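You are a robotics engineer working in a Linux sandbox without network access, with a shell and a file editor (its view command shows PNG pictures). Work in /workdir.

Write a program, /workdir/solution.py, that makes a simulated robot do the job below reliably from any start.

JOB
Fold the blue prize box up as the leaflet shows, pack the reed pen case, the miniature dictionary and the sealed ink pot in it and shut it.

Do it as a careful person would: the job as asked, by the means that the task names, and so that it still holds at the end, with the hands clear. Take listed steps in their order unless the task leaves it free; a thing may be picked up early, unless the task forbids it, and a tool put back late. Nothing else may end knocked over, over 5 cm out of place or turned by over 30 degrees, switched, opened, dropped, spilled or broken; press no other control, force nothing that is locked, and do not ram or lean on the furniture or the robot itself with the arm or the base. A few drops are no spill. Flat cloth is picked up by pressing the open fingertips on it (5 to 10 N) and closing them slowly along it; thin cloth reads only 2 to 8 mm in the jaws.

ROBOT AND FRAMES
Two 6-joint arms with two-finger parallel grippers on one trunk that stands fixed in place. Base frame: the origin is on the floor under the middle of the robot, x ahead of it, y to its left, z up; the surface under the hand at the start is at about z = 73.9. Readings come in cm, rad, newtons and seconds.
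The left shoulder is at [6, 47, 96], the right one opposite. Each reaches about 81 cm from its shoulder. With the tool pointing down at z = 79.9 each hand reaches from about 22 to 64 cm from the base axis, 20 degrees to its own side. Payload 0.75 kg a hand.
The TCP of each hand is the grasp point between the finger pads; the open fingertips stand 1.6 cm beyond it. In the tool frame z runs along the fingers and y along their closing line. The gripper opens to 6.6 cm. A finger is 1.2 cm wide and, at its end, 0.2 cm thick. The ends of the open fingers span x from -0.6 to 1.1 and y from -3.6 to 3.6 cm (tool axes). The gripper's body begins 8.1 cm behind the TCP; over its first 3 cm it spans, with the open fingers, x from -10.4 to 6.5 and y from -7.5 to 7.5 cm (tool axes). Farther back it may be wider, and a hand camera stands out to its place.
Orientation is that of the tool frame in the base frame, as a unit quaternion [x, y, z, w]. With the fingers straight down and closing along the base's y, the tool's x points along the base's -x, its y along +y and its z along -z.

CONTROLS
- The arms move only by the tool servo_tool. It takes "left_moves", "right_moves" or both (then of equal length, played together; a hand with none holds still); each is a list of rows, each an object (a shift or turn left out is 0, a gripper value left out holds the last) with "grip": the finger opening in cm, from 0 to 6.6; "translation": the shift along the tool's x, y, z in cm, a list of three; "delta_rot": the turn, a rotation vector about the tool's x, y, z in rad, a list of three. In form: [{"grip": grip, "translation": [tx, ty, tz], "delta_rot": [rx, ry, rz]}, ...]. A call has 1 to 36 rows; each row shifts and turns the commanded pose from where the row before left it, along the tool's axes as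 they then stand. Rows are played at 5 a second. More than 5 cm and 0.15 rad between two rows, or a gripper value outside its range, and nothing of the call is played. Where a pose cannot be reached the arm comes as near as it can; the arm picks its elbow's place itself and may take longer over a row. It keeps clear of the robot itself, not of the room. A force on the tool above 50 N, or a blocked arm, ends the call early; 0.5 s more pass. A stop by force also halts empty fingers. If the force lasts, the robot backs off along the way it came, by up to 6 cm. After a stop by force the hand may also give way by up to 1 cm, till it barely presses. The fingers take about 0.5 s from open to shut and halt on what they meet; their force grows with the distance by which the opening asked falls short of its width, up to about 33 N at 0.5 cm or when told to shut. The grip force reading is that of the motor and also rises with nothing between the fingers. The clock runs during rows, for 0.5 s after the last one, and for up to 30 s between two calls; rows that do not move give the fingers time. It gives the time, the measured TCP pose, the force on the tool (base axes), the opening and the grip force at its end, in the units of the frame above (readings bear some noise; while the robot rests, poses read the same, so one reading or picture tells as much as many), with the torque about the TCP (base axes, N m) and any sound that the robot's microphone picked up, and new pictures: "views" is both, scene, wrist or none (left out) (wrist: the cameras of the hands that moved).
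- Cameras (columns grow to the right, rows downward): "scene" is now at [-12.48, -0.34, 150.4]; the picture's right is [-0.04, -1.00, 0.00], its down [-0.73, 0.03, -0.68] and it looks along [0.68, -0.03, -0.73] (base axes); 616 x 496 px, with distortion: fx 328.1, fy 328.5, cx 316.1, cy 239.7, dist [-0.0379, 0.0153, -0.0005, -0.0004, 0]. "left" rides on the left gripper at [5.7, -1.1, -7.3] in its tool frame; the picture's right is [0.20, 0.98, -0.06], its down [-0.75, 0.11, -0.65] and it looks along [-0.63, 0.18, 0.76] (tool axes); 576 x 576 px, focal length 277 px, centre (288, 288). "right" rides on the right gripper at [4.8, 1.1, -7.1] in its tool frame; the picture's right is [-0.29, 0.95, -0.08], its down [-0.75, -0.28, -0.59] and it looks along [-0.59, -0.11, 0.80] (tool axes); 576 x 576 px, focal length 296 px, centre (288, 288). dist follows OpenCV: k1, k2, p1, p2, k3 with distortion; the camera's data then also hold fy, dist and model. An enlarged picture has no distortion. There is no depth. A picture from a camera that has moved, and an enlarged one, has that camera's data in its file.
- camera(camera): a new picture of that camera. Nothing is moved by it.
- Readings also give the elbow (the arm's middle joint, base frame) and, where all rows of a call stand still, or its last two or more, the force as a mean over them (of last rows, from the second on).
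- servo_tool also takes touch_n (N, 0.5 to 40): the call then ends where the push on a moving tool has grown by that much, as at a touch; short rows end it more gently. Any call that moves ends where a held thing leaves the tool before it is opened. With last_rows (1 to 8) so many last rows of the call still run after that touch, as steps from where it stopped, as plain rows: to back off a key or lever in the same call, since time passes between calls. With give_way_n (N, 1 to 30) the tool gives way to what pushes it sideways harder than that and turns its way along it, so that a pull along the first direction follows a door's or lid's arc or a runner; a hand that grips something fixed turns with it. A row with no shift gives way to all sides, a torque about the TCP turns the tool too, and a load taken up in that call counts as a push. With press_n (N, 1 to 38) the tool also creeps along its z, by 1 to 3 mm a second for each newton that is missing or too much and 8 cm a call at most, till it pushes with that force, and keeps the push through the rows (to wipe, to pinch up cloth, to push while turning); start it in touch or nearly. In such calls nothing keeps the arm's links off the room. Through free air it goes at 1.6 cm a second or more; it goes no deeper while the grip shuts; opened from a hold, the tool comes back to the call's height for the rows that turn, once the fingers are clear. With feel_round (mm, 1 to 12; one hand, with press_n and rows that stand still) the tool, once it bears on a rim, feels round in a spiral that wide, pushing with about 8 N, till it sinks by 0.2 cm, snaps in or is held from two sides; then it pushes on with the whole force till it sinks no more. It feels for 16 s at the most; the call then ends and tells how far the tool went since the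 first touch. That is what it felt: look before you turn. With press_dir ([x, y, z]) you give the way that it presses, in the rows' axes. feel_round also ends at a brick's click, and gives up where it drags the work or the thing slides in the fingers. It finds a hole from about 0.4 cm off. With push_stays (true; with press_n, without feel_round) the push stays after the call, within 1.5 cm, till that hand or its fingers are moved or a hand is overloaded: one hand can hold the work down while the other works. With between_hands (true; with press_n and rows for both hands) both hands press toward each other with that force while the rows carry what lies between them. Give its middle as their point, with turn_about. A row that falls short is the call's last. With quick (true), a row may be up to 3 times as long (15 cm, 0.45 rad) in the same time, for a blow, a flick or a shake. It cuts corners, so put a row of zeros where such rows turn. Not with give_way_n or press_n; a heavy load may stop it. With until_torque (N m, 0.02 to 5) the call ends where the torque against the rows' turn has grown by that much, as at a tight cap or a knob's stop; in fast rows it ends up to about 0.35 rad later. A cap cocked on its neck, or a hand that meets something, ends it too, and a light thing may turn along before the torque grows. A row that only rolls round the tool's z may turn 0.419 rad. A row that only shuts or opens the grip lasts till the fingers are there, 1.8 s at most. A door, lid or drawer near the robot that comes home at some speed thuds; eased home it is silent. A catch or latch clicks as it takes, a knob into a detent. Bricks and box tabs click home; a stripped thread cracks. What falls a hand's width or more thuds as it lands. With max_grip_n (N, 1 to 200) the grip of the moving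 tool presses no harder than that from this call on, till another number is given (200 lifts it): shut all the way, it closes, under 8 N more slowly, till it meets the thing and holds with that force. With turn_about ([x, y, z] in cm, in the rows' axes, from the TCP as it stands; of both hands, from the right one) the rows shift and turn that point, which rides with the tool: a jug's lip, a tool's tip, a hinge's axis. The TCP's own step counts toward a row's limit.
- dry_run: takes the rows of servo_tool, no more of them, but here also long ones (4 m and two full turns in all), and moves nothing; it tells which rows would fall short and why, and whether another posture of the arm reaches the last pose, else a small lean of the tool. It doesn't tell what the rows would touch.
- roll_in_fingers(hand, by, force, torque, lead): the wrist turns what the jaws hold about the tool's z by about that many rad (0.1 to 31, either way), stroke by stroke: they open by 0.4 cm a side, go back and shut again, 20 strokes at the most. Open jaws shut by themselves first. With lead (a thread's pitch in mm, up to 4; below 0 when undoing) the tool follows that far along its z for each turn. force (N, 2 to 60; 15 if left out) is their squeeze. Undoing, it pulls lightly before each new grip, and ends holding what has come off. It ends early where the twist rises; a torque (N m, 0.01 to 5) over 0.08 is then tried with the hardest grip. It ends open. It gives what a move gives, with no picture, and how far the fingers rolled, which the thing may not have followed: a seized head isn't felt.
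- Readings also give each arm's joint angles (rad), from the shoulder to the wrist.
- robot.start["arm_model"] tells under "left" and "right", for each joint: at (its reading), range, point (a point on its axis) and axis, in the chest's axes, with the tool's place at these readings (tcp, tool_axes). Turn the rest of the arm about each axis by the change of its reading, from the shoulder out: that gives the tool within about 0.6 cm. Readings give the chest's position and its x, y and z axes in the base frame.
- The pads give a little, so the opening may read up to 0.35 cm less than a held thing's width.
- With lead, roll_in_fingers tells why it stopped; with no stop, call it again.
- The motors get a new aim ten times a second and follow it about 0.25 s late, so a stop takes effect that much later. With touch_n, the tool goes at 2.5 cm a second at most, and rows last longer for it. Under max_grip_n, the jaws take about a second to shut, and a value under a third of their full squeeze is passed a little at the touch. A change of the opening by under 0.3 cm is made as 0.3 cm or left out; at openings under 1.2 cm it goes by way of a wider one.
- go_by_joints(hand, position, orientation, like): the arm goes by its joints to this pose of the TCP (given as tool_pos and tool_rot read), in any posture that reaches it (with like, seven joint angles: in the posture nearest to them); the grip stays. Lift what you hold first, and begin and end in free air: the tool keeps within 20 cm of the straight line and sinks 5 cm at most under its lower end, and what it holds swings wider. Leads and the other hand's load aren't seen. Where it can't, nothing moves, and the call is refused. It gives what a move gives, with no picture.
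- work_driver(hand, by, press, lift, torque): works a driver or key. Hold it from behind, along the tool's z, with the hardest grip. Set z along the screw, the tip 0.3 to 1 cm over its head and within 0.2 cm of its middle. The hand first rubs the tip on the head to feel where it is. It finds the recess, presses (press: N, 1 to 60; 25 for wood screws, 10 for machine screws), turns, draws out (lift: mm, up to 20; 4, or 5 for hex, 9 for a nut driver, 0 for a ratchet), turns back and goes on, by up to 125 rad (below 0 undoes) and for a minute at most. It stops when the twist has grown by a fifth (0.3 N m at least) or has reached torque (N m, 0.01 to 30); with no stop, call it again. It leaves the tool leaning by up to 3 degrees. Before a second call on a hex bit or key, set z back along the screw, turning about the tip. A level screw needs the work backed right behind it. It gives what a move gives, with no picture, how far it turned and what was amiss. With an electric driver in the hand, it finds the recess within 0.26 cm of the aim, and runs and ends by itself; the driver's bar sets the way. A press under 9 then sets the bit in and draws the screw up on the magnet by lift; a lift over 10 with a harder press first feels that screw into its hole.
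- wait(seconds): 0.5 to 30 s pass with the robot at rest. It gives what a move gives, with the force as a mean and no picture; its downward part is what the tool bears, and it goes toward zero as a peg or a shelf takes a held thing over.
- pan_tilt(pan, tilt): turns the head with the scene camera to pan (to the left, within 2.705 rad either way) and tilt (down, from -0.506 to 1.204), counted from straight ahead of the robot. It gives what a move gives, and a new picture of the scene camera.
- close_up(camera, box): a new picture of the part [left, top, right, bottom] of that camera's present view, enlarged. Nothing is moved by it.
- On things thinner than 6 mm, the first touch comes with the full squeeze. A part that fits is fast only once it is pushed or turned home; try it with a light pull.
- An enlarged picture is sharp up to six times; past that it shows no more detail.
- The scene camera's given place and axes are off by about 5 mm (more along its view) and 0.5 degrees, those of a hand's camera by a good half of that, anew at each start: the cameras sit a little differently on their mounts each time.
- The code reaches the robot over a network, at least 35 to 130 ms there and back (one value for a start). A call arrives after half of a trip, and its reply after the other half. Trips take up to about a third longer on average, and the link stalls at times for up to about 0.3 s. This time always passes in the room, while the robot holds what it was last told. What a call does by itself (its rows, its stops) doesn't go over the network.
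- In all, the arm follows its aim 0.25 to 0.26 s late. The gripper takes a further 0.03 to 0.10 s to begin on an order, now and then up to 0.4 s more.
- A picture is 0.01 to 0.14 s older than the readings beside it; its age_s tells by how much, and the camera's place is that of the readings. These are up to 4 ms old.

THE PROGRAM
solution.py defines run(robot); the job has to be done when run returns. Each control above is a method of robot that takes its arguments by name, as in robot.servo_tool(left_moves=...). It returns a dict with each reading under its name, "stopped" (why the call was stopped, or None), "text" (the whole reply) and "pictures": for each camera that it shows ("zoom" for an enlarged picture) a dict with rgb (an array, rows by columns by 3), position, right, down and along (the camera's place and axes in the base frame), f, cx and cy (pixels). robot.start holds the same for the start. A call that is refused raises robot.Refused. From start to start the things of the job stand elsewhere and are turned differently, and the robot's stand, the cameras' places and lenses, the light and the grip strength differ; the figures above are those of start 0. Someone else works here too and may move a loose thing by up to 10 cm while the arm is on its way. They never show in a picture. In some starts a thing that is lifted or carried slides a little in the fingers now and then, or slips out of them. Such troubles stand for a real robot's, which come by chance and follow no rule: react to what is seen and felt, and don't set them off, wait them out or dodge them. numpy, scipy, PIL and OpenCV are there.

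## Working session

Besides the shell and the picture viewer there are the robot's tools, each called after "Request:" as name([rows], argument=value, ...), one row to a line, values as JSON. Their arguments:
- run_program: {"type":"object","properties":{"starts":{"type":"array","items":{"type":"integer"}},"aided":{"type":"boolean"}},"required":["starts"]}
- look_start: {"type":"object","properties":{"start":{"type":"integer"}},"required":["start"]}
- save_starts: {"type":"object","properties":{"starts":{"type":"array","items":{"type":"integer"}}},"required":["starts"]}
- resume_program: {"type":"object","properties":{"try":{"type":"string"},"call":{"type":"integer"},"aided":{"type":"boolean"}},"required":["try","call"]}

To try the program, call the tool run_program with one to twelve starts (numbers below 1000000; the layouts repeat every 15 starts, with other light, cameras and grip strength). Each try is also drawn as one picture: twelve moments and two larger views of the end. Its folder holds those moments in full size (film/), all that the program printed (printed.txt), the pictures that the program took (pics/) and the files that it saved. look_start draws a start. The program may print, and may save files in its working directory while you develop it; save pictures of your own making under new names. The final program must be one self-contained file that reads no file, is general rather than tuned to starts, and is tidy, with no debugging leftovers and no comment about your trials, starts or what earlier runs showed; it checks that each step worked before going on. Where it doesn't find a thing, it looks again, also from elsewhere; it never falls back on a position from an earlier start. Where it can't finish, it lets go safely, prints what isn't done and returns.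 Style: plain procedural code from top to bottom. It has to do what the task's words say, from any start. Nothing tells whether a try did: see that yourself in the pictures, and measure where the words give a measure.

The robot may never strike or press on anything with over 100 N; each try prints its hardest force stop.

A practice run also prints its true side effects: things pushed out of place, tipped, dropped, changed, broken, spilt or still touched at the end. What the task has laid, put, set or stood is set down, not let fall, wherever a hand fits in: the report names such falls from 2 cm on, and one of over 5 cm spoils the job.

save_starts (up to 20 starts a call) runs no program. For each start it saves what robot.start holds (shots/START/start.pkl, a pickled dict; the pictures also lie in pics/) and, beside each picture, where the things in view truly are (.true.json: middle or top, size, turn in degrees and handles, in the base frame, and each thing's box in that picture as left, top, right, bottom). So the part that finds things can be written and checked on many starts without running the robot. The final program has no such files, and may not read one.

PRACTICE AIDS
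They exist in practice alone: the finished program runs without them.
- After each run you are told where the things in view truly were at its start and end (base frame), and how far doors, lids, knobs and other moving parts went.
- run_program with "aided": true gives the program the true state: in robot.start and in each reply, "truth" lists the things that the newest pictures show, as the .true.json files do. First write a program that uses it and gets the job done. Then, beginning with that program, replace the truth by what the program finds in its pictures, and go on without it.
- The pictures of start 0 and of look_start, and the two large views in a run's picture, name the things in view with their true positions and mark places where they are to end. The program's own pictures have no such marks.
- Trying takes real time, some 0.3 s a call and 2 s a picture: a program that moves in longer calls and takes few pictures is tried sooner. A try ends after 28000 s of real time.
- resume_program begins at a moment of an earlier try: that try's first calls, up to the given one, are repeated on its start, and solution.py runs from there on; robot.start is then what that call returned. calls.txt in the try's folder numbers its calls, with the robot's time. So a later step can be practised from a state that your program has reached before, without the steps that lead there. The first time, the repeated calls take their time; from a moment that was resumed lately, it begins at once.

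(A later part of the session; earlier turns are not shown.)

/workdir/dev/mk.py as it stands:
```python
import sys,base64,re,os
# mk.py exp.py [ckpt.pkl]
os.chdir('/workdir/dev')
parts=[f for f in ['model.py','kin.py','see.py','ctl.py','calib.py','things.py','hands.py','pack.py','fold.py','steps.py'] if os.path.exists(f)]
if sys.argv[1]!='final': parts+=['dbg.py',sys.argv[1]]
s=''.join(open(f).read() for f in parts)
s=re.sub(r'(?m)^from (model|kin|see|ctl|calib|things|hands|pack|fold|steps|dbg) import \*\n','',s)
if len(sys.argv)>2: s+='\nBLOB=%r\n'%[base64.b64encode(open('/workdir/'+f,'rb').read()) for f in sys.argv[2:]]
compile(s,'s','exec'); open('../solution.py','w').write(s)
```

View /workdir/runs/122_start103/film.png

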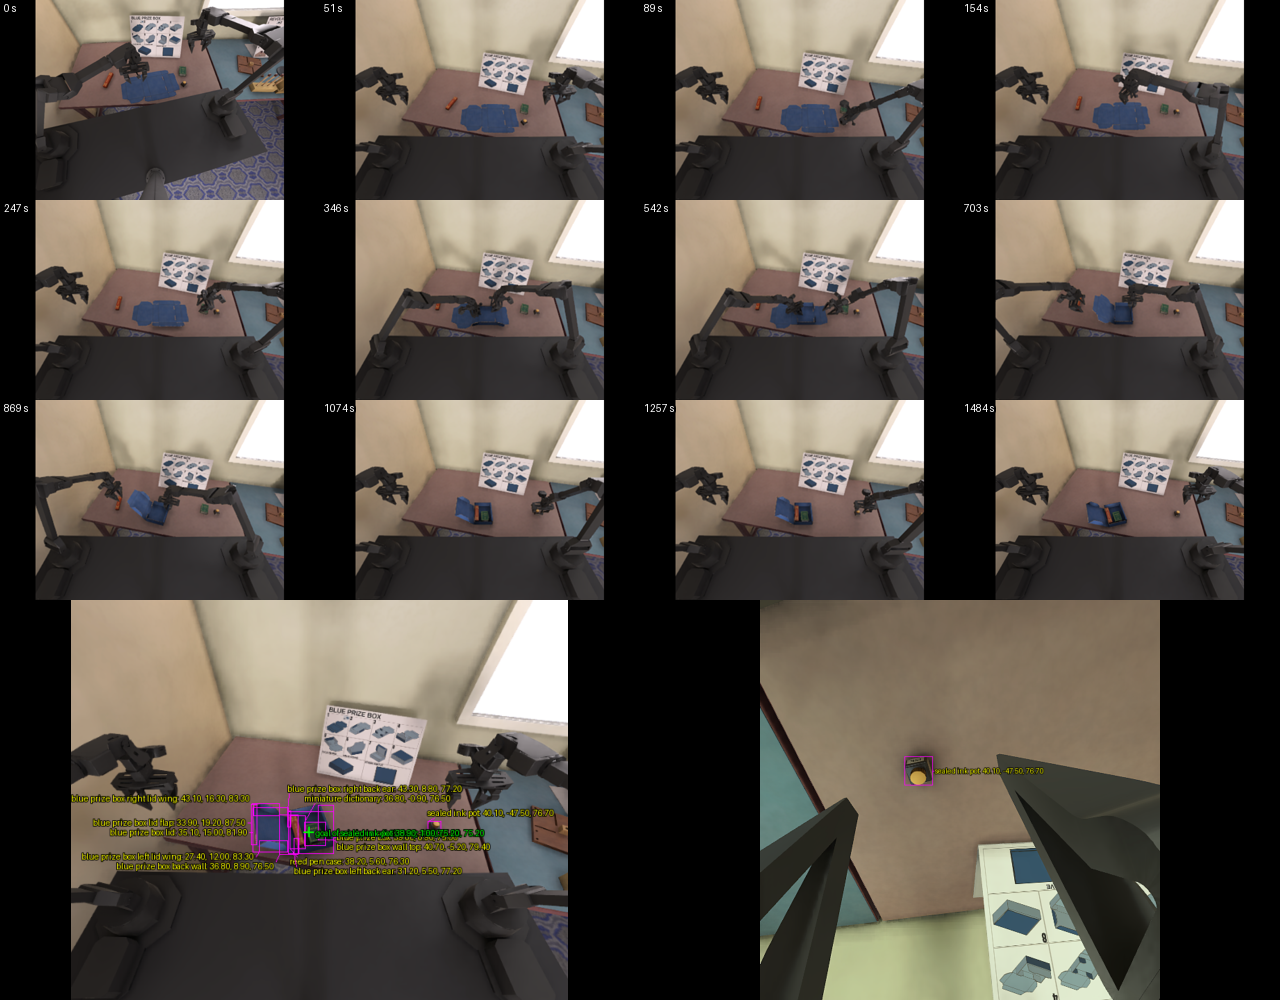

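```bash
cd /workdir && cat dev/fold.py
```

```text
from pack import *
# ---------------------------------------------------------------- folding

UPRIGHT = aim(0, 0, 0)
STARTS = {  # from crease to edge, place along the crease, the hand's heading, span, press, roll
    'near': (4.32, -4.8, 90, 5.6, 28, 32),
    'far': (4.32, -4.8, 90, 5.6, 30, 32),
    'top': (4.79, 0, 0, 6.2, 28, 42)}
SQUEEZES = (20, 14, 22, 11)
FLOOR_HOLD = (4.8, aim(-80, 28, 180))
RIMS = {  # turn of the box, place along the crease, distance from it, the fingers' angle to it, bend
    'far_wing': (14, 19.6, 2.6, 12, 128),
    'near_wing': (-14, 19.6, 2.6, 18, 128),
    'flap': (-14, 0, 1.3, 110, 101)}


def on_table(place, turn=0):
    return pose(rz(np.radians(turn)), (*place, S['box'][2, 3]))


def slide_blank(target):
    """At each end of the blank one fingertip rides on the card, which keeps the other on its edge and off the table."""
    def hooks(share, out, z, down=0, inward=0):
        B, keys = between(S['box'], target, share), {}
        for h, name, length in (('right', 'inner', 4.12), ('left', 'flap', 3.53)):
            C = crease_frame(name)
            tip = leaned(h, B @ pad(C, tilted(C, 7), length + out, z, 1.8), B[:3, 1])
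            keys[h] = key(inv(S['box']) @ tip, 1.8, -down * Z - inward * SIDE[h] * Y)
        return keys

    reach(hooks(0, 0.8, 1.4), within=0.25)
    way = [hooks(0, 0.8, 0.5), hooks(0, 0.8, HALF, 7), hooks(0, 0, HALF, 9, 2), hooks(0, 0, HALF, 13, 3)]
    way += [hooks(share, 0, HALF, 13, 7.5) for share in (0, 0.25, 0.5, 0.75, 1, 1)]
    way += [hooks(1, 0, HALF, 7), hooks(1, 0.5, HALF, 2), hooks(1, 0.8, 2)]
    work({h: [keys[h] for keys in way] for h in SIDE}, 0.5)
    S['box'] = target


def take_box_to(target, u):
    """The right hand grips the front wall at u, unless it holds it already, and slides the box by it."""
    if not S['gripped']:
        on_wall = pose(UPRIGHT, (u, -6.32, 2.8))
        reach({'right': key(on_wall, 3.5)})
        work({'right': [key(on_wall, 0.5)] * 5}, max_grip_n=20)
    here = ARM['right']['goal']
    move({'right': [here] * 2 + [target @ inv(S['box']) @ here] * 2}, 0.8, turn=0.04)
    S.update(box=target, gripped=True)


def let_wall_go():
    here, S['gripped'] = ARM['right']['goal'], False
    move({'right': [here] * 3 + [key(here, 3.5)] * 3 + [raised(here, 7)]}, max_grip_n=200)


def slide_box(place, within=2.5):
    """Brings the box to where the arms reach the next piece of work well."""
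    if S['gripped'] or apart(S['box'], on_table(place)) > within:
        if S['locked']:
            take_box_to(on_table(place), 0)
            let_wall_go()
        else:
            slide_blank(on_table(place))
        inspect(*SIDE)
    return apart(S['box'], on_table(place)) <= within


def crease_frame(name, along=0):
    """On a flat crease: x toward the panel's free edge, z up."""
    _, point, axis, _ = PANELS[name]
    axis = np.array([*axis, 0.])
    return pose(np.stack([np.cross(Z, axis), -axis, Z], 1), np.array([*point, 0.]) + along * abs(axis))


def pad(C, R, x, z, width):
    """The pose that has the tip of the outer finger's pad at x, z of a crease's frame; with the width negative, the inner's."""
    return pose(R, apply(C, [x, 0, z]) - np.sign(R[:, 1] @ C[:3, 0]) * R[:, 1] * width / 2)


def tilted(C, tilt, R=UPRIGHT):
    return rotm(np.radians(tilt) * C[:3, 1]) @ R


def outer_spot(name, v, **angles):
    """Where a spot on a panel's outer face goes, as x, z in the frame of the front or back crease."""
    p = apply(frames(angles)[name], [0, v, -HALF])
    return np.array([p[1] * np.sign(v) - 6.65, p[2]])


def is_started(name):
    return S['angles'][name] + S['angles']['inner'] * (name == 'top') > 9


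def start_fold(name):
    """One fingertip presses on the card behind the crease, the other squeezes the edge, and the hand rolls.

    On slippery card the first slides on till the crease's groove catches it; there it bears a harder squeeze."""
    if is_started(name):
        return True
    h, (length, along, heading, span, press, roll) = 'right', STARTS[name]
    C, slid = crease_frame(name, along), 0

    def at(tilt, z, grip, force, out=0):
        return key(pad(C, tilted(C, tilt, aim(heading, 0)), length - span - 0.1 + out + slid / 2, z, 0.2 - span + slid), grip, -force * Z)

    persist(slide_box, WORK, 1.7 if along else 3)
    aside(OTHER[h])
    reach({h: at(6, 1.5, 6.6, 0, 0.5 * span - 2.6)}, within=0.15)
    expect(**{name: (0, 19, 38)})
    landing = [at(6, z, 6.6, force, 0.5 * span - 2.6) for z, force in ((0.85, 0), (0.5, 2))]
    work({h: landing + [at(6, 0.45, span, force) for force in (2, 2, 2, 10, 20, press)]}, 0.3)
    for tilt in range(5, -2, -1):
        work({h: [at(tilt, max(0.1 * tilt - 0.15, HALF), span, press)]})
        inner_tip_bears = (S['box'] @ C)[:3, 1] @ S['reply'][h + '_ft_torque'] > -0.05
        if inner_tip_bears and tilt < 5:
            break
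    S['tries'][name] += 1
    squeeze = SQUEEZES[(S['tries'][name] - 1) % len(SQUEEZES)]
    work({h: [at(tilt - less, HALF, 3, press) for less in (0, 0, 0.5, 1, 1.5, 2)]}, max_grip_n=squeeze)
    tilt -= 2
    for last, limit, relief in ((-10, 22, 0), (-16, 16, 1), (-23, 13, 3), (-roll, 10, 5)):
        if width_of(h) < 3.4:
            break
        caught, slid, press = width_of(h) < 4.2, max(span - 0.2 - width_of(h), 0), press - relief
        work({h: [at(a, 0.2, 3, press) for a in range(last, tilt, 3)][::-1]}, max_grip_n=25 if caught else min(squeeze, limit))
        tilt = last
    move({h: [key(tip_of(h), 3, -press * k * Z) for k in (0.7, 0.4)] + [key(tip_of(h), width_of(h) + 0.4)] * 2})
    move({h: [raised(tip_of(h), 4)]}, 0.7, max_grip_n=200)
    inspect(h)
    return is_started(name)


def note_rest(name, want):
    """Adds to a crease's next bend what its angle lacks."""
    if S['angles'][name] > want - 25:
        S['extra'][name] = min(S['extra'][name] + (want - S['angles'][name]) / 0.8, 18)
    return S['angles'][name]


def fold_wall(name):
    """One finger scoops the lifted edge up and bends it well past its angle, since the card springs back."""
    persist(start_fold, name)
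    persist(slide_box, WORK, 3.5)
    hold('left', *FLOOR_HOLD)
    C, length = crease_frame(name, -3.2), STARTS[name][0]
    R, low, way = tilted(C, 5, aim(90, 18, 180)), np.clip(length * sin(S['angles'][name]) - 0.6, 0.1, 0.4), []
    for a in np.linspace(S['angles'][name], 145 + S['extra'][name], 18):
        x, z = (length * cos(a), length * sin(a) - 1.3) if a < 90 else ((length - 1.3) * cos(a), (length - 1.3) * sin(a))
        way.append(pad(C, R, x + HALF * sin(a) - 0.2 * max(cos(a), 0), max(z - HALF * cos(a), low), 6.6))
    reach({'right': key(pad(C, R, length + 0.7, low, 6.6), 6.6)})
    expect(**{name: (0, 84, 110)}, **{ear: (-40, -12, 4) for ear in HINGES if PANELS[ear][0] == name})
    work({'right': way}, 0.6, max_grip_n=200)
    insist('right', 16)
    wait(7)
    work({'right': way[:6:-2]})
    inspect('right')
    return note_rest(name, 84) > 78


def fold_ear(name):
    """Breaks the crease by the ear's low corner, then pinches the ear toward the side, which the other finger backs."""
    wall, h = PANELS[name][0], 'right' if name.endswith('fe') else 'left'
    side, end = (1 if wall == 'far' else -1), SIDE[h]

    def at(u, v, z, width, force=0):
        return key(pose(aim(-90 * end, 25 + 7 * end, 180), (side * (u - width / 2), end * (6.33 + v), z)), width, -end * force * Y)

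    if S['angles'][name] > 70:
        return True
    persist(slide_box, WORK, 3.5)
    hold(OTHER[h], *(FLOOR_HOLD if h == 'right' else (-10, aim(80, 18, 180))))
    look(**{wall: (66, 100), name: (-40, 110)})
    first, outside_ear = S['angles'][name], np.clip(abs(corners(np.eye(4), S['angles'], [name])[:, 0]).max() + 1, 11.2, 13.4)
    reach({h: at(outside_ear, 4, 1, outside_ear - 6.8) if first < 45 else at(10, 5, 1.5, 4.3)})
    expect(**{name: (-40, 86, 120), wall: (66, S['angles'][wall], 100)})
    if first < 45:
        work({h: [at(8.9 - 3.8 * sin(a), 4 * cos(a) + 0.5 * sin(a), 1.1, 3.8, 3 * max(sin(a), 0)) for a in np.linspace(min(first, 0), 110, 12)]}, 0.7)
        work({h: [at(5.3, 3, 1.4, 4.3), at(6.5, 5, 1.5, 4.3), at(10, 5, 1.5, 4.3)]}, 1.2)
    way = [at(10, 2.6, 1.5, 4.3), at(10, 0, 1.8, 4.8, 3)]
    for a in np.linspace(100, 140, 9):
        outer = np.interp(a, [100, 130], [9.9, 9.05])
        way.append(at(outer, 3.5 * cos(a), 0.015 * a + 0.4, outer - 8.65 + 3.5 * sin(a), 4))
    work({h: way}, 0.5)
    wait(7)
    work({h: [at(9.3, 2.8, 2, 2.9)]}, 0.7)
    return inspect(h)[name] > 70


def raise_front():
    """Scoops the front wall up by its inner half and holds it upright."""
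    persist(start_fold, 'top')
    hold('left', 2.2, aim(-90, 40, -90))
    C = crease_frame('front')
    R = tilted(C, 45)
    way = [pad(C, R, 8.3, 0.65, 6.6)]
    for a in np.linspace(2, 92, 16):
        width, spot = np.interp(a, [30, 80], [6.6, 3]), outer_spot('inner', -14.64, front=a, top=20 + 0.25 * a, inner=3 + 0.1 * a)
        way.append(key(pad(C, R, *spot, width), width, 3 * C[:3, :3] @ [-sin(1.5 * a), 0, cos(1.5 * a)]))
    reach({'right': key(pad(C, R, 10, 0.7, 6.6), 6.6)}, within=0.15)
    expect(front=(0, 52, 80), top=(0, 27, 60), inner=(2, 4, 6))
    work({'right': way}, 0.6)
    wait(7)
    work({'right': way[:6:-2]})
    return inspect('right')['front'] > 38


def double_front():
    """One finger rolls the inner wall down and draws the front wall back meanwhile, which would else wedge the ears under it."""
    C, (front, top, inner) = crease_frame('front', 5.2), (S['angles'][name] for name in ('front', 'top', 'inner'))
    first = min(front + top + inner, 170)
    square = max(140, first + 10)
    slopes = [first - 27, first, square, 190, 215, 240, 270]
    fronts = [front - 14, front, min(90, front + 0.75 * (square - first)), 80, 81, 85, 90]
    tops = [top - 6, top, max(top, 22), 40, 46, 54, 66]

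    def at(slope):
        front, top = np.interp(slope, slopes, fronts), np.interp(slope, slopes, tops)
        x, z = outer_spot('inner', -14.64, front=front, top=top, inner=slope - front - top)
        x += np.interp(slope, [170, 230], [0.3, 0])
        tilt, width = (np.degrees(np.arctan2(z - 1.5, 0.3 - x)), np.hypot(z - 1.5, 0.3 - x)) if slope > 190 else (40, 4.6)
        push = np.interp(slope, [87, 190], [0, 4]) * C[:3, :3] @ [-0.5 * max(sin(slope), 0), 0, cos(min(slope, 180))]
        return key(pad(C, tilted(C, min(tilt, 42)), x, z, -width), width, push)

    reach({'right': at(slopes[0])})
    expect(front=(30, 90, 94), top=(10, 36, 40), inner=(20, 72, 80))
    work({'right': [at(a) for a in np.linspace(slopes[0], 180, 13)[1:]]}, 0.6)
    work({'right': [at(a) for a in range(185, 256, 5)]}, 0.3, max_grip_n=20)
    work({'right': pinch(0, z=tip_of('right')[2, 3] - S['box'][2, 3])}, max_grip_n=200)


def pinch(grip, rock=0, z=1.8):
    return [key(pose(tilted(crease_frame('front'), tilt), (5.2, -6.33, z)), grip, -4 * Z) for tilt in np.linspace(0, rock, 5)]


def flatten_front():
    """Pinches the double wall shut; where the tabs drag on the floor, rocking the hand lifts them."""
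    for _ in range(4):
        work({'right': pinch(width_of('right') + 0.6) + pinch(0)})
        if width_of('right') < 1.15:
            return width_of('right') > 0.5
        work({'right': pinch(0, 14)})
    return False


def roll_front():
    """The right hand pinches the double wall shut, and the left presses on its ridge till the tabs click into the floor."""
    def ridge(z, force=0):
        return key(pose(aim(-41, 28, -90), (-6.3, -6.25, z)), 0, -force * Z)

    hold('left', 2.2, aim(-90, 40, -90))
    clicks = S['clicks']
    double_front()
    if flatten_front():
        reach({'left': ridge(6)}, within=0.15)
        work({'left': [ridge(4.9), *(ridge(4.6, force) for force in (7, 14, 21, 27))]}, 0.3)
        for _ in range(4):
            if S['clicks'] == clicks:
                work({'right': pinch(1.4) + pinch(0)})
        work({'right': pinch(1.4)})
        wait(7)
        work({'left': [ridge(4.6, 12), ridge(4.6), ridge(7)]})
    work({'right': pinch(6.6)})
    if inspect(*SIDE)['front'] > 80 and S['clicks']:
        S['locked'] = dict.fromkeys(('front', 'top', 'inner', 'far', 'near', 'far_fe', 'near_fe'), 90)
        S['angles'].update(S['locked'])
    return bool(S['locked'])


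def press_wall(tip):
    move({'right': [tip] + [key(tip, 0, -force * Z) for force in (4, 8, 12)]}, turn=0.03, max_grip_n=200)


def start_back():
    """The left hand pins the back wall and the right one lifts the tray, so that this crease breaks and not the lid's."""
    if S['angles']['back'] > 5:
        return True
    take_box_to(on_table((WORK[0], -13)), 4)
    pin('left', -2.5, 9, aim(-70, 34, 180))
    crease, upright = S['box'] @ pose(None, 6.65 * Y), ARM['right']['goal']
    way = [crease @ pose(rotm(-a * X)) @ inv(crease) @ upright for a in np.linspace(0, 0.6, 13)]
    expect(back=(0, 13, 30), lid=(-5, 0, 10))
    move({'right': way})
    wait(7)
    move({'right': way[:3:-1]})
    aside('left')
    press_wall(upright)
    return inspect()['back'] > 5


def raise_back():
    """Tips the box by its front wall, so that a finger gets far under the lid, and holds the back wall upright."""
    def at(tilt, x, z):
        return pad(C, tilted(C, tilt), x, z, 6.6)

    if S['angles']['back'] > 37:
        return True
    persist(start_back)
    take_box_to(on_table(PACK), 4)
    C, edge, upright = crease_frame('back', -1.5), S['box'] @ pose(None, (0, -6.8, -HALF)), ARM['right']['goal']
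    move({'right': [edge @ pose(rotm(0.35 * (1 - S['angles']['back'] / 37) * X)) @ inv(edge) @ upright]}, 0.8, turn=0.03)
    travel({'left': boxed(key(at(70, 22, 9.5), 6.6))}, 15)
    expect(back=(0, 46, 80), lid=(0, 0, 50))
    work({'left': [at(70, 10.6, 6)]}, 0.8)
    press_wall(upright)
    way = [at(80 - 0.5 * a, *outer_spot('lid', 18.9, back=a, lid=4 + 0.07 * a)) for a in np.linspace(27, 90, 12)]
    work({'left': way}, 1)
    wait(7)
    work({'left': way[:1:-1] + [way[2] @ pose(None, -10 * Z)]})
    return inspect('left')['back'] > 37


def steady_box(name):
    """The right hand turns the box so that the left one reaches a rim of the lid, and holds it down."""
    take_box_to(on_table((PACK[0], -2), RIMS[name][0]), 4)
    press_wall(ARM['right']['goal'])
    look()


def rim_grip(name):
    """The pose on the flat blank with a wing or the flap between the left hand's pads."""
    _, along, out, slant, _ = RIMS[name]
    C = crease_frame(name, along)
    z = -cos(slant) * abs(C[:3, 1]) - sin(slant) * C[:3, 0]
    return pose(np.stack([np.cross(z, Z), -Z, z], 1), apply(C, out * X))


def expect_rim(name, angle):
    expect(back=(25, S['angles']['back'], 75), lid=(-10, S['angles']['lid'], 30), **{name: (-10, angle, 115)})


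def bend_rim(name):
    """Grips a wing or the flap by its faces and turns it about its crease."""
    def at(angle, grip, off=0):
        return key(frames({**S['angles'], name: angle})[name] @ rim_grip(name) @ pose(None, -off * Z), grip)

    if S['angles'][name] > 0.48 * RIMS[name][4]:
        return True
    steady_box(name)
    first, last = S['angles'][name], RIMS[name][4] + S['extra'][name]
    reach({'left': at(first, 3.5, 4)})
    expect_rim(name, 0.6 * last)
    work({'left': [at(first, 3.5)]}, 1, within=0.15, max_grip_n=200)
    work({'left': [at(first, 0)] * 5 + [at(a, 0) for a in np.linspace(first, last, 28)]})
    wait(7)
    work({'left': [at(a, 0) for a in np.linspace(last, 0.62 * last, 12)] + [at(0.62 * last, 1.6, off) for off in (0, 0, 0, 2, 4)]}, 1)
    return inspect('left')[name] > 0.48 * RIMS[name][4]


def fold_wing(name):
    """One finger gets behind the lid, the other on the bent wing's outer face, and they pinch it well past its angle.

    The box turns a little under the push, so the hand follows it by sight."""
    def at(angle, lift=8, out=0, down=0):
        x, z = 2.9 * cos(angle - 3), 2.8 * sin(angle - 3) + HALF
        roll = np.clip(np.degrees(np.arctan2(x + 2.8, z)), 0, 50)
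        width = z / cos(roll)
        middle = apply(C, [x + out, 0, z - HALF - down] + ry(np.radians(roll)) @ [0.55, 0, -width / 2])
        return key(frames(dict(S['angles'], back=S['angles']['back'] + lift))['lid'] @ pose(tilted(C, roll, R), middle), width)

    persist(bend_rim, name)
    persist(raise_back)
    steady_box(name)
    C, R, first = crease_frame(name, RIMS[name][1]), rim_grip(name)[:3, :3], min(S['angles'][name], 80) - 10
    way = [at(first, 0, 4, 1.5), at(first, 0, 0, 1.2), *map(at, np.linspace(first, 162 + S['extra'][name] / 2, 30))]
    reach({'left': way[0]})
    expect_rim(name, 92)
    work({'left': way[1:3]}, 0.8, within=0.15)
    for part in (way[3:17], way[17:25]):
        work({'left': part}, 0.5, max_grip_n=24)
        look()
    work({'left': way[25:]}, 0.5)
    wait(7)
    work({'left': way[:4:-1] + [at(first, 0, 1, 1.2), way[0]]}, 0.8, max_grip_n=200)
    inspect('left')
    return note_rest(name, 92) > 85


def on_back(back, lid, push=(0, 0, 0)):
    """The left hand with one fingertip on the lid; as that comes down, the other gets behind the back wall."""
    C, width, tilt = crease_frame('back'), np.interp(back + lid, [60, 118], [2, 6.3]), np.interp(back + lid, [66, 116], [58, 40])
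    return key(pad(C, tilted(C, tilt), *outer_spot('lid', 16.45, back=back, lid=lid), -width - 0.3), width, push)


def lower_lid():
    """The right hand's fingertips stop the box from sliding, while the left pushes the lid over till its wings are inside."""
    def stop(v):
        return key(pose(aim(90, 48), (0, v, 3.4)), 6.6)

    back, lid = S['angles']['back'], S['angles']['lid']
    way = [on_back(a, max(lid, np.interp(a, [38, 70, 80, 88], [0, 10, 16, 26]))) for a in np.linspace(back - 8, 88, 7)]
    reach({'right': stop(-8.3), 'left': key(pose(None, 9 * Y) @ way[0][0], way[0][1])})
    expect(back=(30, 55, 94), lid=(0, 35, 96))
    work({'right': [stop(-7.1)]}, 0.4)
    work({'left': way + [on_back(90, max(lid, a), -force * (Y + Z)) for a, force in ((36, 1), (44, 1.5), (55, 1.5), (63, 1.5))]}, 0.5)
    work({'right': [stop(-13)]}, 1)
    S['angles'].update(back=89, lid=61)
    aside('right')
    look(lid=(44, 72), far_wing=(0, 100), near_wing=(0, 100))


def astride(*stations, push=0 * Y):
    """Waypoints through stations: the lower fingertip's place, the angle at which the upper holds the lid, the share of the push."""
    C, way = crease_frame('back'), []
    rows = [np.r_[low, outer_spot('lid', 21, back=89, lid=lid) - low, share] for low, lid, share in stations]
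    for a, b in zip(rows[:1] + rows, rows):
        for x, z, across, up, share in np.linspace(a, b, 2 + int(abs(b - a)[:4].max() / 0.3))[1:]:
            width = np.hypot(across, up)
            way.append(key(pad(C, tilted(C, -np.degrees(np.arctan2(up, across))), x, z, -width), width, share * push))
    return way


def tuck_flap():
    """The left hand backs the box. One finger of the right bends the flap, and the other leads the lid down.

    Only the flap's spring keeps the lid shut, so it is bent no more than it must be."""
    def at(angle, flap, slack, share):
        return outer_spot('flap', 25.85, back=89, lid=max(angle, lid), flap=flap), max(angle, lid) - slack, share

    lid, flap = min(S['angles']['back'] + S['angles']['lid'] - 89, 76), min(S['angles']['flap'], 62)
    tip, width, _ = astride(at(0, flap, 8, 0))[0]
    reach({'right': key(pose(None, 1.3 * Z) @ tip, width)}, 13, within=0.15)
    expect(back=(30, 87, 94), lid=(25, 68, 96), flap=(-20, 90, 100))
    bend, S['tuck'] = S['tuck'], S['tuck'] + 6
    work({'right': astride(at(0, flap, 8, 0), at(60, 75, 5, 0.5), push=2.5 * Y - 1.5 * Z)}, 0.4)
    work({'left': [on_back(90, 59, -2 * Y)]}, 0.2)
    work({'right': astride(at(60, 75, 5, 0.5), at(62, 95, 2, 1), push=2.5 * Y - 1.5 * Z)}, 0.4)
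    insist('right', 7, S['box'][:3, :3] @ unit(2 * Y - Z))
    insist('left', 7, S['box'][:3, 1])
    left, right = (ARM[h]['push'] @ S['box'][:3, :3] for h in ('left', 'right'))
    work({'left': [on_back(90, 59, 1.1 * left)],
          'right': astride(at(62, 95, 2, 1), at(64, bend, 0, 1.1), at(74, bend, 0, 1.1), at(74, bend - 2, -5, 1.1), push=right)}, 0.4)
    work({'left': [on_back(90, 59, share * left) for share in (0.8, 0.5, 0.3)],
          'right': astride(at(74, bend - 2, -5, 1.1), ((-12.85, 5.6), 82, 0.3), ((-14.6, 5.3), 84, 0), push=right)}, 0.4)


def shut_lid():
    def on_lid(lid):
        return (-15.4, 19.7 - 0.175 * lid), lid, 0

    slope = inspect(*SIDE)['back'] + S['angles']['lid']
    if slope < 148:
        persist(slide_box, PACK, 2.5 if slope < 80 else 9)
        lower_lid()
    elif slope < 170:
        reach({'left': on_back(84, 65)})
    if slope < 170:
        tuck_flap()
    else:
        reach({'right': astride(on_lid(70))[0]})
    expect(back=(30, 87, 94), lid=(25, 94, 98), flap=(-20, 86, 100), far_wing=(-10, 90, 100), near_wing=(-10, 90, 100))
    work({'right': astride(on_lid(85), on_lid(92))}, 0.3)
    move({'right': [key(ARM['right']['goal'], push=-2 * Z)]})
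    wait(8)
    work({'left': [pose(None, Y + Z) @ inv(S['box']) @ ARM['left']['goal']]})
    aside('left')
    work({'right': astride(on_lid(84))}, 0.3)
    rest()
    wait(3)
    angles = inspect()
    return angles['back'] + angles['lid'] > 176 and min(angles[name] for name in ('back', 'flap', 'far_wing', 'near_wing')) > 60
```

```bash
cd /workdir && cat dev/hands.py dev/pack.py
```

```text
from things import *
# ---------------------------------------------------------------- working at the box

OTHER = {'left': 'right', 'right': 'left'}


class GiveUp(Exception):
    pass


def persist(step, *args):
    """Repeats a step till it tells that it has worked."""
    what = ' '.join([step.__name__, *(a for a in args if isinstance(a, str))]).replace('_', ' ')
    troubled = False
    for _ in range(8):
        try:
            if troubled:
                let_go()
                S['moved'] = {**{name: (max(a - 16, min(a, 0)), a + 16) for name, a in S['angles'].items() if name not in S['locked']}, **S['moved']}
                inspect()
            troubled = False
            if step(*args):
                return
        except (RuntimeError, S['robot'].Refused) as trouble:
            print(f'{what}: {trouble}')
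            troubled = True
    raise GiveUp(what)


def let_go():
    """Takes all force off, puts back what a hand still carries, and draws the hands away."""
    wait(1)
    S['gripped'] = False
    for h, arm in ARM.items():
        origin, arm['load'] = arm['load'], None
        if origin is not None and width_of(h) > 1.5:
            travel({h: key(origin)}, within=9)
        if arm['post'] not in ('aside', *RESTS):
            here, width = tip_of(h), width_of(h) + 1.5
            move({h: [here] + [key(here, width)] * 3 + [here @ pose(None, -5 * Z)]}, step=1, max_grip_n=200)
    rest()


def boxed(point):
    """A waypoint of the box's frame in the base frame."""
    tip, grip, push = as_key(point)
    return key(S['box'] @ tip, grip, S['box'][:3, :3] @ push)


def work(paths, step=2.5, **options):
    move({h: [boxed(point) for point in path] for h, path in paths.items()}, step, **options)


def reach(points, height=None, within=0.25):
    """Takes hands to waypoints at the box; unless the other hand holds it, sees that it is still there."""
    height = height or clear_height()
    if any(ARM[h]['push'].any() for h in SIDE if h not in points):
        return travel({h: boxed(point) for h, point in points.items()}, height, within)
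    travel({h: key(raised(boxed(point)[0], height), point[1]) for h, point in points.items()}, height, 9)
    if look() < 3:
        work({h: [point] for h, point in points.items()}, within=within)
        if look() < 0.5:
            return
    raise RuntimeError('the box has moved')


def aside(*hands):
    goals = {h: boxed(pose(aim(-90 * SIDE[h], 15, 180), (-3, 4 + 24 * SIDE[h], 11))) for h in hands
             if ARM[h]['post'] not in ('aside', RESTS[0])}
    if goals:
        travel(goals, within=9)
    for h in goals:
        ARM[h]['post'] = 'aside'


def expect(**creases):
    """Notes the creases about to move, with the least, the likely and the largest angle that each may then have."""
    S['angles'].update({name: likely for name, (_, likely, _) in creases.items()})
    S['moved'] = {name: (low, high) for name, (low, _, high) in creases.items()}


def inspect(*hands):
    """Takes these hands out of the view and measures the creases that have moved."""
    aside(*hands)
    look(**S['moved'])
    S['moved'] = {}
    return S['angles']


def pin(h, u, v, R):
    """Pins the card down with the closed fingertips."""
    reach({h: key(pose(R, (u, v, 1.5)), 0)}, within=0.3)
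    work({h: [pose(R, (u, v, 0.6)), *(key(pose(R, (u, v, 0.35)), push=-force * Z) for force in (9, 18, 22))]}, 0.3)
    look()


def hold(h, v, R):
    if ARM[h]['post'] != v:
        inspect(OTHER[h])
        pin(h, 0, v, R)
        ARM[h]['post'] = v


from hands import *
# ---------------------------------------------------------------- moving the things

WORK, PACK = (39.3, -9), (39.5, -5.5)
FREE = [(24, -25), (37, -33), (44, -33), (56, -26), (56, 19), (45, 27), (24, 27)]
SPOTS = {PEN: (0, 4.15), BOOK: (-2.6, -1.25), POT: (4.7, -1.4)}


def in_box(name):
    return (abs(apply(inv(S['box']), S['things'][name]['pose'][:3, 3])[:2]) < [8.6, 6.6]).all()


def grasp_pose(h, name):
    """Fingers across the thing's width, leaning along its length as far as the arm's reach needs."""
    thing, period = S['things'][name], 90 if name == POT else 180
    p = thing['pose'][:3, 3]
    outward = yaw_of(S['box']) if in_box(name) else np.degrees(np.arctan2(*(p - shoulder(h))[1::-1]))
    heading = outward + (yaw_of(thing['pose']) - outward + period / 2) % period - period / 2
    thing['pose'] = pose(rz(np.radians(heading)), p)
    tip = pose(aim(heading, np.interp(p[0], [52, 59], [14, 25])), p + Z)
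    return leaned(h, leaned(h, tip, tip[:3, 1]), margin=0.3)


def pick(h, name):
    """Goes over the thing, takes its exact place from the hand's camera and grips it."""
    for _ in range(4):
        tip = grasp_pose(h, name)
        travel({h: key(tip @ pose(None, -6 * Z), 6.6)}, within=0.4)
        thing = S['things'][name]
        seen = [t for t in sightings(hand_picture(h), name, h) if t['cost'] < 150 and distance(t, thing) < 3]
        if not seen:
            missed, S['missed'] = S['missed'], thing
            if missed and distance(missed, thing) < 0.7:
                break  # the head's camera has found it in this very place once more
            raise RuntimeError('it is no longer there')
        S['things'][name] = seen[0]
        if distance(seen[0], thing) < 1.2:
            break
    tip, width = grasp_pose(h, name), S['things'][name]['size'][1]
    move({h: [key(tip @ pose(None, -3.5 * Z), min(width + (1.2 if in_box(name) else 2.6), 6.6))]}, step=1, within=0.15)
    move({h: [tip]}, step=0.6, within=0.2)
    move({h: [key(tip, 0)] * 8}, max_grip_n=15)
    if abs(width_of(h) - width) > 0.9 or np.linalg.norm(gap(tip, tip_of(h))[:3]) > 0.8:
        raise RuntimeError('the grip has missed')
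    ARM[h]['load'] = tip
    return tip


def carry_height(name, target):
    """How high the fingertips must be for the thing to pass over all that lies on its way."""
    thing, F = S['things'][name], np.array(list(frames(S['angles']).values()))[RIM_PANEL]
    rims = apply(S['box'], np.einsum('nij,nj->ni', F[:, :3, :3], RIM_POINT) + F[:, :3, 3])
    points = np.concatenate([rims] + [block(t) + 1.5 * Z for other, t in S['things'].items() if other != name])
    near = outside(points[:, :2], np.r_[block(thing), block(dict(thing, pose=target))][:, :2]) < 4.5
    return max([0.5, *(points[near, 2] - S['box'][2, 3])]) + 2.1


def put(name, h, spot, packing):
    """Carries a thing to a pose on the table, or in the box's frame, and sets it down there."""
    tip = pick(h, name)
    in_hand = inv(S['things'][name]['pose']) @ tip
    target = S['box'] @ spot if packing else spot
    height = carry_height(name, target)
    move({h: [raised(tip, height)]}, step=1)
    move({h: [raised(target @ in_hand, height)]}, step=1.5, within=0.4)
    if packing:
        if look() > 3:
            raise RuntimeError('the box has moved')
        target = S['box'] @ spot
        move({h: [raised(target @ in_hand, 6.3)]}, step=1.2, within=0.15)
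    if width_of(h) < 1.5:
        raise RuntimeError('it has slipped out')
    down = pose(None, -0.15 * Z) @ target @ in_hand
    move({h: [down]}, step=0.4)
    if tip_of(h)[2, 3] > down[2, 3] + 0.8:
        raise RuntimeError('it does not go down there')
    ARM[h]['load'], S['things'][name]['pose'] = None, target
    move({h: [key(down, min(width_of(h) + 0.9, 6.6))] * 4 + [raised(down, 7)]}, step=0.8, max_grip_n=200)


def in_the_way(points):
    fingers = apply(S['box'], [(u, v, 0) for u in (-2, 2) for v in (-19, 30)])
    return outside(points[:, :2], np.r_[FREE, corners(S['box'], S['angles'])[:, :2], fingers[:, :2]])


def parking_spot(name, h):
    """The nearest bare place on the table that is clear of the work and within easy reach."""
    thing, z = S['things'][name], S['box'][2, 3] - HALF
    xs, ys, pic = np.arange(24, 62, 0.5), np.arange(10, 54, 0.5) * SIDE[h], side_picture(h)
    grid = np.stack(np.meshgrid(xs, ys, indexing='ij'), -1).reshape(-1, 2)
    table = colour_masks(pic, covered(pic, None, z + 1))['table'].astype('f4')
    free = (top_view(pic, cv2.medianBlur(table, 3), z, xs, ys)[0].ravel() > 0.5) | (outside(grid, block(thing)[:, :2]) < 2.5)
    free &= in_the_way(grid) > 1.5
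    low_camera = -grasp_pose(h, name)[2, 2] < cos(30)
    for other in set(S['things']) - {name}:
        points = block(S['things'][other])
        free &= outside(grid, np.r_[points, points + 8 * low_camera * X][:, :2]) > 3
    shape = np.ones((2 * np.ceil(thing['size'][:2]) + 3).astype(int))
    fits = cv2.erode(free.reshape(len(xs), -1).astype('u1'), shape, borderValue=0).ravel() > 0
    if not fits.any():
        raise RuntimeError('there is no room for it')
    cost = np.linalg.norm(grid - thing['pose'][:2, 3], axis=1) + 3 * np.maximum(abs(grid[:, 0] - 47) - 5, 0)
    return pose(None, [*grid[fits][cost[fits].argmin()], z])


def nearer_hand(name):
    return 'left' if (name == PEN if in_box(name) else S['things'][name]['pose'][1, 3] > 0) else 'right'


def make_room(name):
    """Sets a thing aside if it lies where the blank or the hands have to go, or at the end of the arm's reach."""
    def is_clear():
        h = nearer_hand(name)
        return in_the_way(block(S['things'][name])).min() > 1 and -grasp_pose(h, name)[2, 2] > cos(26)

    persist(find_things, name)
    if not is_clear():
        put(name, nearer_hand(name), parking_spot(name, nearer_hand(name)), False)
        persist(find_things, name)
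    return is_clear()


def pack(name):
    def is_packed():
        u, v, _ = apply(inv(S['box']), block(S['things'][name])).T
        return abs(u).max() < 8.2 and -5.2 < v.min() and v.max() < 6.6

    persist(find_things, name)
    if not is_packed():
        look()
        persist(slide_box, PACK)
        put(name, nearer_hand(name), pose(None, (*SPOTS[name], HALF)), True)
        persist(find_things, name)
        look()
    return is_packed()
```

```bash
cd /workdir && cat dev/see.py; python3 dev/mk.py e1.py; cat dev/e1.py dev/e0.py
```

```text
from kin import *
# ---------------------------------------------------------------- pictures

def cam_pose(pic):
    R = np.stack([pic['right'], pic['down'], pic['along']], 1)
    return pose(Rot.from_matrix(R).as_matrix(), pic['position'])


def project(pic, Q):
    depth = np.maximum(Q[..., 2], 0.1)
    x, y = Q[..., 0] / depth, Q[..., 1] / depth
    if pic.get('dist') is not None:
        k1, k2, p1, p2, k3 = pic['dist']
        r = x * x + y * y
        g = 1 + r * (k1 + r * (k2 + r * k3))
        x, y = x * g + 2 * p1 * x * y + p2 * (r + 2 * x * x), y * g + p1 * (r + 2 * y * y) + 2 * p2 * x * y
    return np.stack([pic['cx'] + pic['f'] * x - .5, pic['cy'] + pic.get('fy', pic['f']) * y - .5], -1)


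def rays(pic, uv):
    """Rays of a picture without distortion, scaled to depth 1."""
    return np.concatenate([(uv + .5 - [pic['cx'], pic['cy']]) / pic['f'], np.ones_like(uv[..., :1])], -1)


def on_level(pic, uv, z):
    ray = rays(pic, uv) @ pic['pose'][:3, :3].T
    return pic['pose'][:3, 3] + ray * (z - pic['pose'][2, 3]) / ray[..., 2:]


def sample(image, uv):
    return cv2.remap(image, uv[..., 0].astype('f4'), uv[..., 1].astype('f4'), cv2.INTER_LINEAR,
                     borderMode=cv2.BORDER_REPLICATE)


def in_view(pic, uv, margin=3):
    return (uv > margin).all(-1) & (uv < np.array(pic['rgb'].shape[1::-1]) - 1 - margin).all(-1)


def edge_normals(pic, Q, along):
    uv = project(pic, Q)
    t = unit(project(pic, Q + 0.01 * along) - uv)
    return uv, np.stack([t[:, 1], -t[:, 0]], 1)


def pixel_slopes(pic, Q, normal):
    uv = project(pic, Q)
    return np.stack([((project(pic, Q + 1e-3 * e) - uv) * normal).sum(1) * 1e3 for e in np.eye(3)], 1)


def placed(planes, T):
    n = planes[..., :3] @ T[:3, :3].T
    return np.concatenate([n, (planes[..., 3] - n @ T[:3, 3])[..., None]], -1)


def cast(solids, ray):
    """First hit of rays from the origin on convex solids: depth, solid (-1 for none), plane."""
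    solids = solids.astype('f4')
    slope = (solids[..., :3].reshape(-1, 3) @ ray.T.astype('f4')).reshape(*solids.shape[:2], -1) + 1e-9
    t = -solids[..., 3:] / slope
    enter = np.where(slope < 0, t, -1e9)
    near = enter.max(1)
    near[(near > np.where(slope > 0, t, 1e9).min(1)) | (near < 0)] = 1e9
    first, k = near.argmin(0), np.arange(len(ray))
    depth = near[first, k]
    return depth, np.where(depth < 1e8, first, -1), enter[first, :, k].argmax(1)


def blue_ratio(rgb):
    return (rgb[..., 2] - rgb[..., 0]) / (rgb[..., 2] + rgb[..., 0] + 12)


def prepare(pic, card=None):
    """Adds how much each pixel looks like the blue card; card is the card's blue ratio in this camera."""
    pic['soft'] = cv2.GaussianBlur(pic['rgb'].astype('f4'), (0, 0), 0.7)
    ratio = blue_ratio(pic['soft'])
    if card is None:
        bluish = ratio[ratio > 0.12]
        card = np.percentile(bluish, 70) if len(bluish) > 100 else 0.35
    pic['card'] = card
    pic['blue'] = np.clip((ratio / card - 0.3) / 0.45, 0, 1) * (pic['soft'][..., 2] > 0.9 * pic['soft'][..., 1])
    pic['linear'] = pic['soft'][..., 2] - 0.6 * pic['soft'][..., 0]
    return pic


def box_solids(T, angles):
    return np.array([placed(s, T @ f) for s, f in zip(SOLIDS, frames(angles).values())])


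def box_edges(pic, T, angles, hidden):
    """Edges that part blue from not blue, for a box at T in the camera's frame."""
    solids = np.array([*box_solids(T, angles), *hidden])
    G = np.array([T @ f for f in frames(angles).values()])[RIM_PANEL]
    Q = np.einsum('nij,nj->ni', G[:, :3, :3], RIM_POINT) + G[:, :3, 3]
    uv, normal = edge_normals(pic, Q, np.einsum('nij,nj->ni', G[:, :3, :3], RIM_ALONG))
    k = np.flatnonzero(in_view(pic, uv) & (Q[:, 2] > 2))
    k = k[cast(solids, Q[k] / Q[k, 2:])[0] > Q[k, 2] - 0.03]
    sides = []
    for s in (-1.2, 1.2):
        _, solid, plane = cast(solids, Q[k] / Q[k, 2:] + np.c_[s * normal[k] / pic['f'], np.zeros(len(k))])
        sides.append(np.where(solid >= len(NAMES), 9, (solid >= 0) & BLUE[solid % len(NAMES), plane]))
    sign = sides[0] - sides[1]
    return k[abs(sign) == 1], sign[abs(sign) == 1]


def peak(strength, offsets):
    """Sub-pixel place and height of the highest point of each row."""
    k, i = np.clip(strength.argmax(1), 3, strength.shape[1] - 4), np.arange(len(strength))
    near = np.stack([strength[i, k + j] for j in range(-3, 4)], 1)
    w = np.maximum(near - 0.3 * near.max(1, keepdims=True), 1e-9)
    return offsets[k] + (offsets[1] - offsets[0]) * (w @ np.arange(-3, 4)) / w.sum(1), near.max(1)


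def robust_step(J, e, scale, prior, pull):
    x = np.zeros(J.shape[1])
    for _ in range(8):
        w = 1 / (1 + ((e - J @ x) / scale) ** 2) / (3 * scale) ** 2
        info = (J.T * w) @ J
        x = np.linalg.solve(info + prior, (J.T * w) @ e + prior @ pull)
    return x, info


def fit_box(pic, T, angles, loose, hinges=(), hidden=(), reaches=(12, 8, 5, 3, 2)):
    """Fits the box's pose in the camera (loose: its six spreads) and some crease angles to the card's edges."""
    angles = dict(angles)
    prior = np.diag(1 / np.r_[loose, [0.3] * len(hinges)] ** 2)
    total = np.zeros(len(prior))
    for reach in reaches:
        k, sign = box_edges(pic, T, angles, hidden)
        if len(k) < 8:
            return dict(T=T, angles=angles, count=0, share=0, info=0 * prior)
        F = frames(angles)
        G = np.array(list(F.values()))[RIM_PANEL[k]]
        P = np.einsum('nij,nj->ni', G[:, :3, :3], RIM_POINT[k]) + G[:, :3, 3]
        uv, normal = edge_normals(pic, apply(T, P), np.einsum('nij,nj->ni', G[:, :3, :3], RIM_ALONG[k]) @ T[:3, :3].T)
        normal *= sign[:, None]
        s = np.arange(-reach - 2.5, reach + 2.6, 0.5)
        line = uv[:, None] + s[:, None] * normal[:, None]
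        blue, linear = sample(pic['blue'], line), sample(pic['linear'], line)
        s = s[2:-2]
        e, strength = peak((blue[:, :-4] - blue[:, 4:]) * (1 - 0.3 * (s / s[-1]) ** 2), s)
        e = peak((linear[:, :-4] - linear[:, 4:]) * (abs(s - e[:, None]) < 2.6), s)[0]
        ok = strength > 0.35
        g = pixel_slopes(pic, apply(T, P), normal) @ T[:3, :3]
        J = [g, np.cross(P, g)]
        for h in hinges:
            axis, point = F[h][:3, :2] @ PANELS[h][2], apply(F[h], [*PANELS[h][1], 0])
            J.append((CARRIED[h][RIM_PANEL[k]] * (np.cross(axis, P - point) * g).sum(1))[:, None])
        J = np.hstack(J)
        x, info = robust_step(J[ok], e[ok], reach / 5, prior, -total)
        total += x
        T = T @ nudge(x)
        for h, a in zip(hinges, x[6:]):
            angles[h] = angles.get(h, 0) + np.degrees(a)
    good = ok & (abs(e - J @ x) < max(1.2, 0.1 * pic['f'] / max(T[2, 3], 50)))
    return dict(T=T, angles=angles, count=good.sum(), share=good.mean(), info=info)


def pixel_grid(pic, stride, around=None):
    """Pixels at a stride, all over the picture or round some points of the camera's frame."""
    low, high = np.zeros(2), np.array(pic['rgb'].shape[1::-1]) - 1
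    if around is not None:
        uv = np.clip(project(pic, around), low, high)
        low, high = uv.min(0), uv.max(0)
    return np.stack(np.meshgrid(*(np.arange(a, b + 1, stride) for a, b in zip(low, high))), -1)


def search_pose(pic, B, angles, hidden, turns):
    """The box slid and turned on the table to where its blue covers the picture's best, after the score of that."""
    view, uv = inv(pic['pose']), pixel_grid(pic, 4)
    ray = rays(pic, uv).reshape(-1, 3)
    blue = (sample(cv2.blur(pic['blue'], (3, 3)), uv) - 0.5) * (cast(np.array(hidden), ray)[1] < 0).reshape(uv.shape[:2])
    middle, best = project(pic, (view @ B)[:3, 3]), (-np.inf, B)
    for turn in turns:
        turned = B @ pose(rz(np.radians(turn)))
        _, solid, plane = cast(box_solids(view @ turned, angles), ray)
        shape = ((solid >= 0) & BLUE[solid, plane]).reshape(blue.shape)
        score = cv2.matchTemplate(np.pad(blue, 40).astype('f4'), shape.astype('f4'), cv2.TM_CCORR)
        _, top, _, shift = cv2.minMaxLoc(score)
        if top > best[0]:
            best = (top, pose(turned[:3, :3], on_level(pic, middle + 4 * (np.array(shift) - 40), B[2, 3])))
    return best


def search_angles(pic, T, angles, hidden, ranges):
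    """The angles within these ranges at which the box's blue covers the picture's well, each with what it gains."""
    moving, coarse = np.any([CARRIED[name] for name in ranges], 0), len(ranges)
    grid = [np.arange(low, high + 1, 3. * coarse - 1) for low, high in ranges.values()]
    tries = [{**angles, **dict(zip(ranges, values))} for values in product(*grid)] + [angles]
    names = [n for n, m in zip(NAMES, moving) if m]
    uv = pixel_grid(pic, 2.5 * coarse, np.concatenate([corners(T, a, names) for a in tries[::3] + tries[-2:]]))
    ray, blue = rays(pic, uv).reshape(-1, 3), sample(pic['blue'], uv).ravel() - 0.6
    behind, solid, plane = cast(box_solids(T, angles)[~moving], ray)
    rest = (solid >= 0) & BLUE[~moving][solid, plane]
    blue *= cast(np.array(hidden), ray)[1] < 0
    scores = []
    for a in tries:
        depth, solid, plane = cast(box_solids(T, a)[moving], ray)
        change = sum(abs(a[name] - angles[name]) for name in ranges)
        scores.append(coarse ** 2 * blue @ np.where(depth < behind, BLUE[moving][solid, plane], rest) - 0.05 * change)
    gains = np.reshape(scores[:-1], list(map(len, grid))) - scores[-1]
    return [(gains.flat[i], tries[i]) for i in np.flatnonzero(gains == maximum_filter(gains, 7))]


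def finger_rims(width):
    """Points and directions along the outline of both fingers as the hand's camera sees them, in the tool frame."""
    P, D = [], []
    y = width / 2 + 0.015
    for s in (-1, 1):
        for d in np.linspace(0.3, 3.8, 14):
            for start, way in (([-0.175, s * y, 1.78], [-0.353, s * 0.096, -1]), ([0.79, s * (y + 0.26), 1.78], [0.207, s * 0.422, -1])):
                P.append(np.array(start) + d * np.array(way))
                D.append(way)
        P += [[x, s * y, 1.78] for x in np.linspace(-0.02, 0.64, 8)]
        D += [X] * 8
    return np.array(P), np.array(D)


def fit_fingers(pics, M, width):
    """The tool's true pose in its camera (M as given), from the open fingers in some pictures."""
    P, D = finger_rims(width)
    pic = pics[0]
    uv, normal = edge_normals(pic, apply(M, P), D @ M[:3, :3].T)
    a = np.arange(-0.9, 0.91, 0.06)
    grid = np.stack(np.meshgrid(a, a, a[::2]), -1).reshape(-1, 1, 3)
    uv = project(pic, apply(M, P) + grid)
    score = sum(np.minimum(np.linalg.norm(sample(p['soft'], uv + 2 * normal) - sample(p['soft'], uv - 2 * normal), axis=-1), 50).sum(1)
                for p in pics[:3])
    total = np.r_[grid[score.argmax(), 0] @ M[:3, :3], 0, 0, 0]
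    prior = np.diag(1 / np.array([0.3] * 3 + [0.005] * 3) ** 2)
    for reach in (4, 2, 2):
        N = M @ nudge(total)
        uv, normal = edge_normals(pic, apply(N, P), D @ N[:3, :3].T)
        s = np.arange(-reach - 2.5, reach + 2.6, 0.5)
        lines = [sample(p['soft'], uv[:, None] + s[:, None] * normal[:, None]) for p in pics]
        e = peak(sum(np.linalg.norm(v[:, 4:] - v[:, :-4], axis=-1) for v in lines), s[2:-2])[0]
        g = pixel_slopes(pic, apply(N, P), normal) @ N[:3, :3]
        x, info = robust_step(np.c_[g, np.cross(P, g)], e, reach / 5, prior, -total)
        total += x
    return M @ nudge(total), info + prior


def hull(points):
    """Planes of a solid given as two rings of four corners."""
    p = np.array(points, float)
    planes = []
    for a, b, c in ((0, 1, 2), (4, 5, 6), (0, 1, 5), (1, 2, 6), (2, 3, 7), (3, 0, 4)):
        n = unit(np.cross(p[b] - p[a], p[c] - p[a]))
        n *= np.sign(n @ (p[a] - p.mean(0)))
        planes.append(np.r_[n, -(p @ n).max()])
    return np.array(planes + planes[-1:] * 4)


def ring(x0, x1, y0, y1, z):
    return [(x0, y0, z), (x1, y0, z), (x1, y1, z), (x0, y1, z)]


def finger_solids(width):
    y = width / 2
    return [hull(ring(-0.4, 1.0, s * (y - 0.2), s * (y + 0.45), 2) + ring(-2.9, 3.3, s * (y + 0.3), s * (y + 3.3), -5.5)) for s in (-1, 1)]


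D.update(rec=True,held=True,maxfail=10)
```

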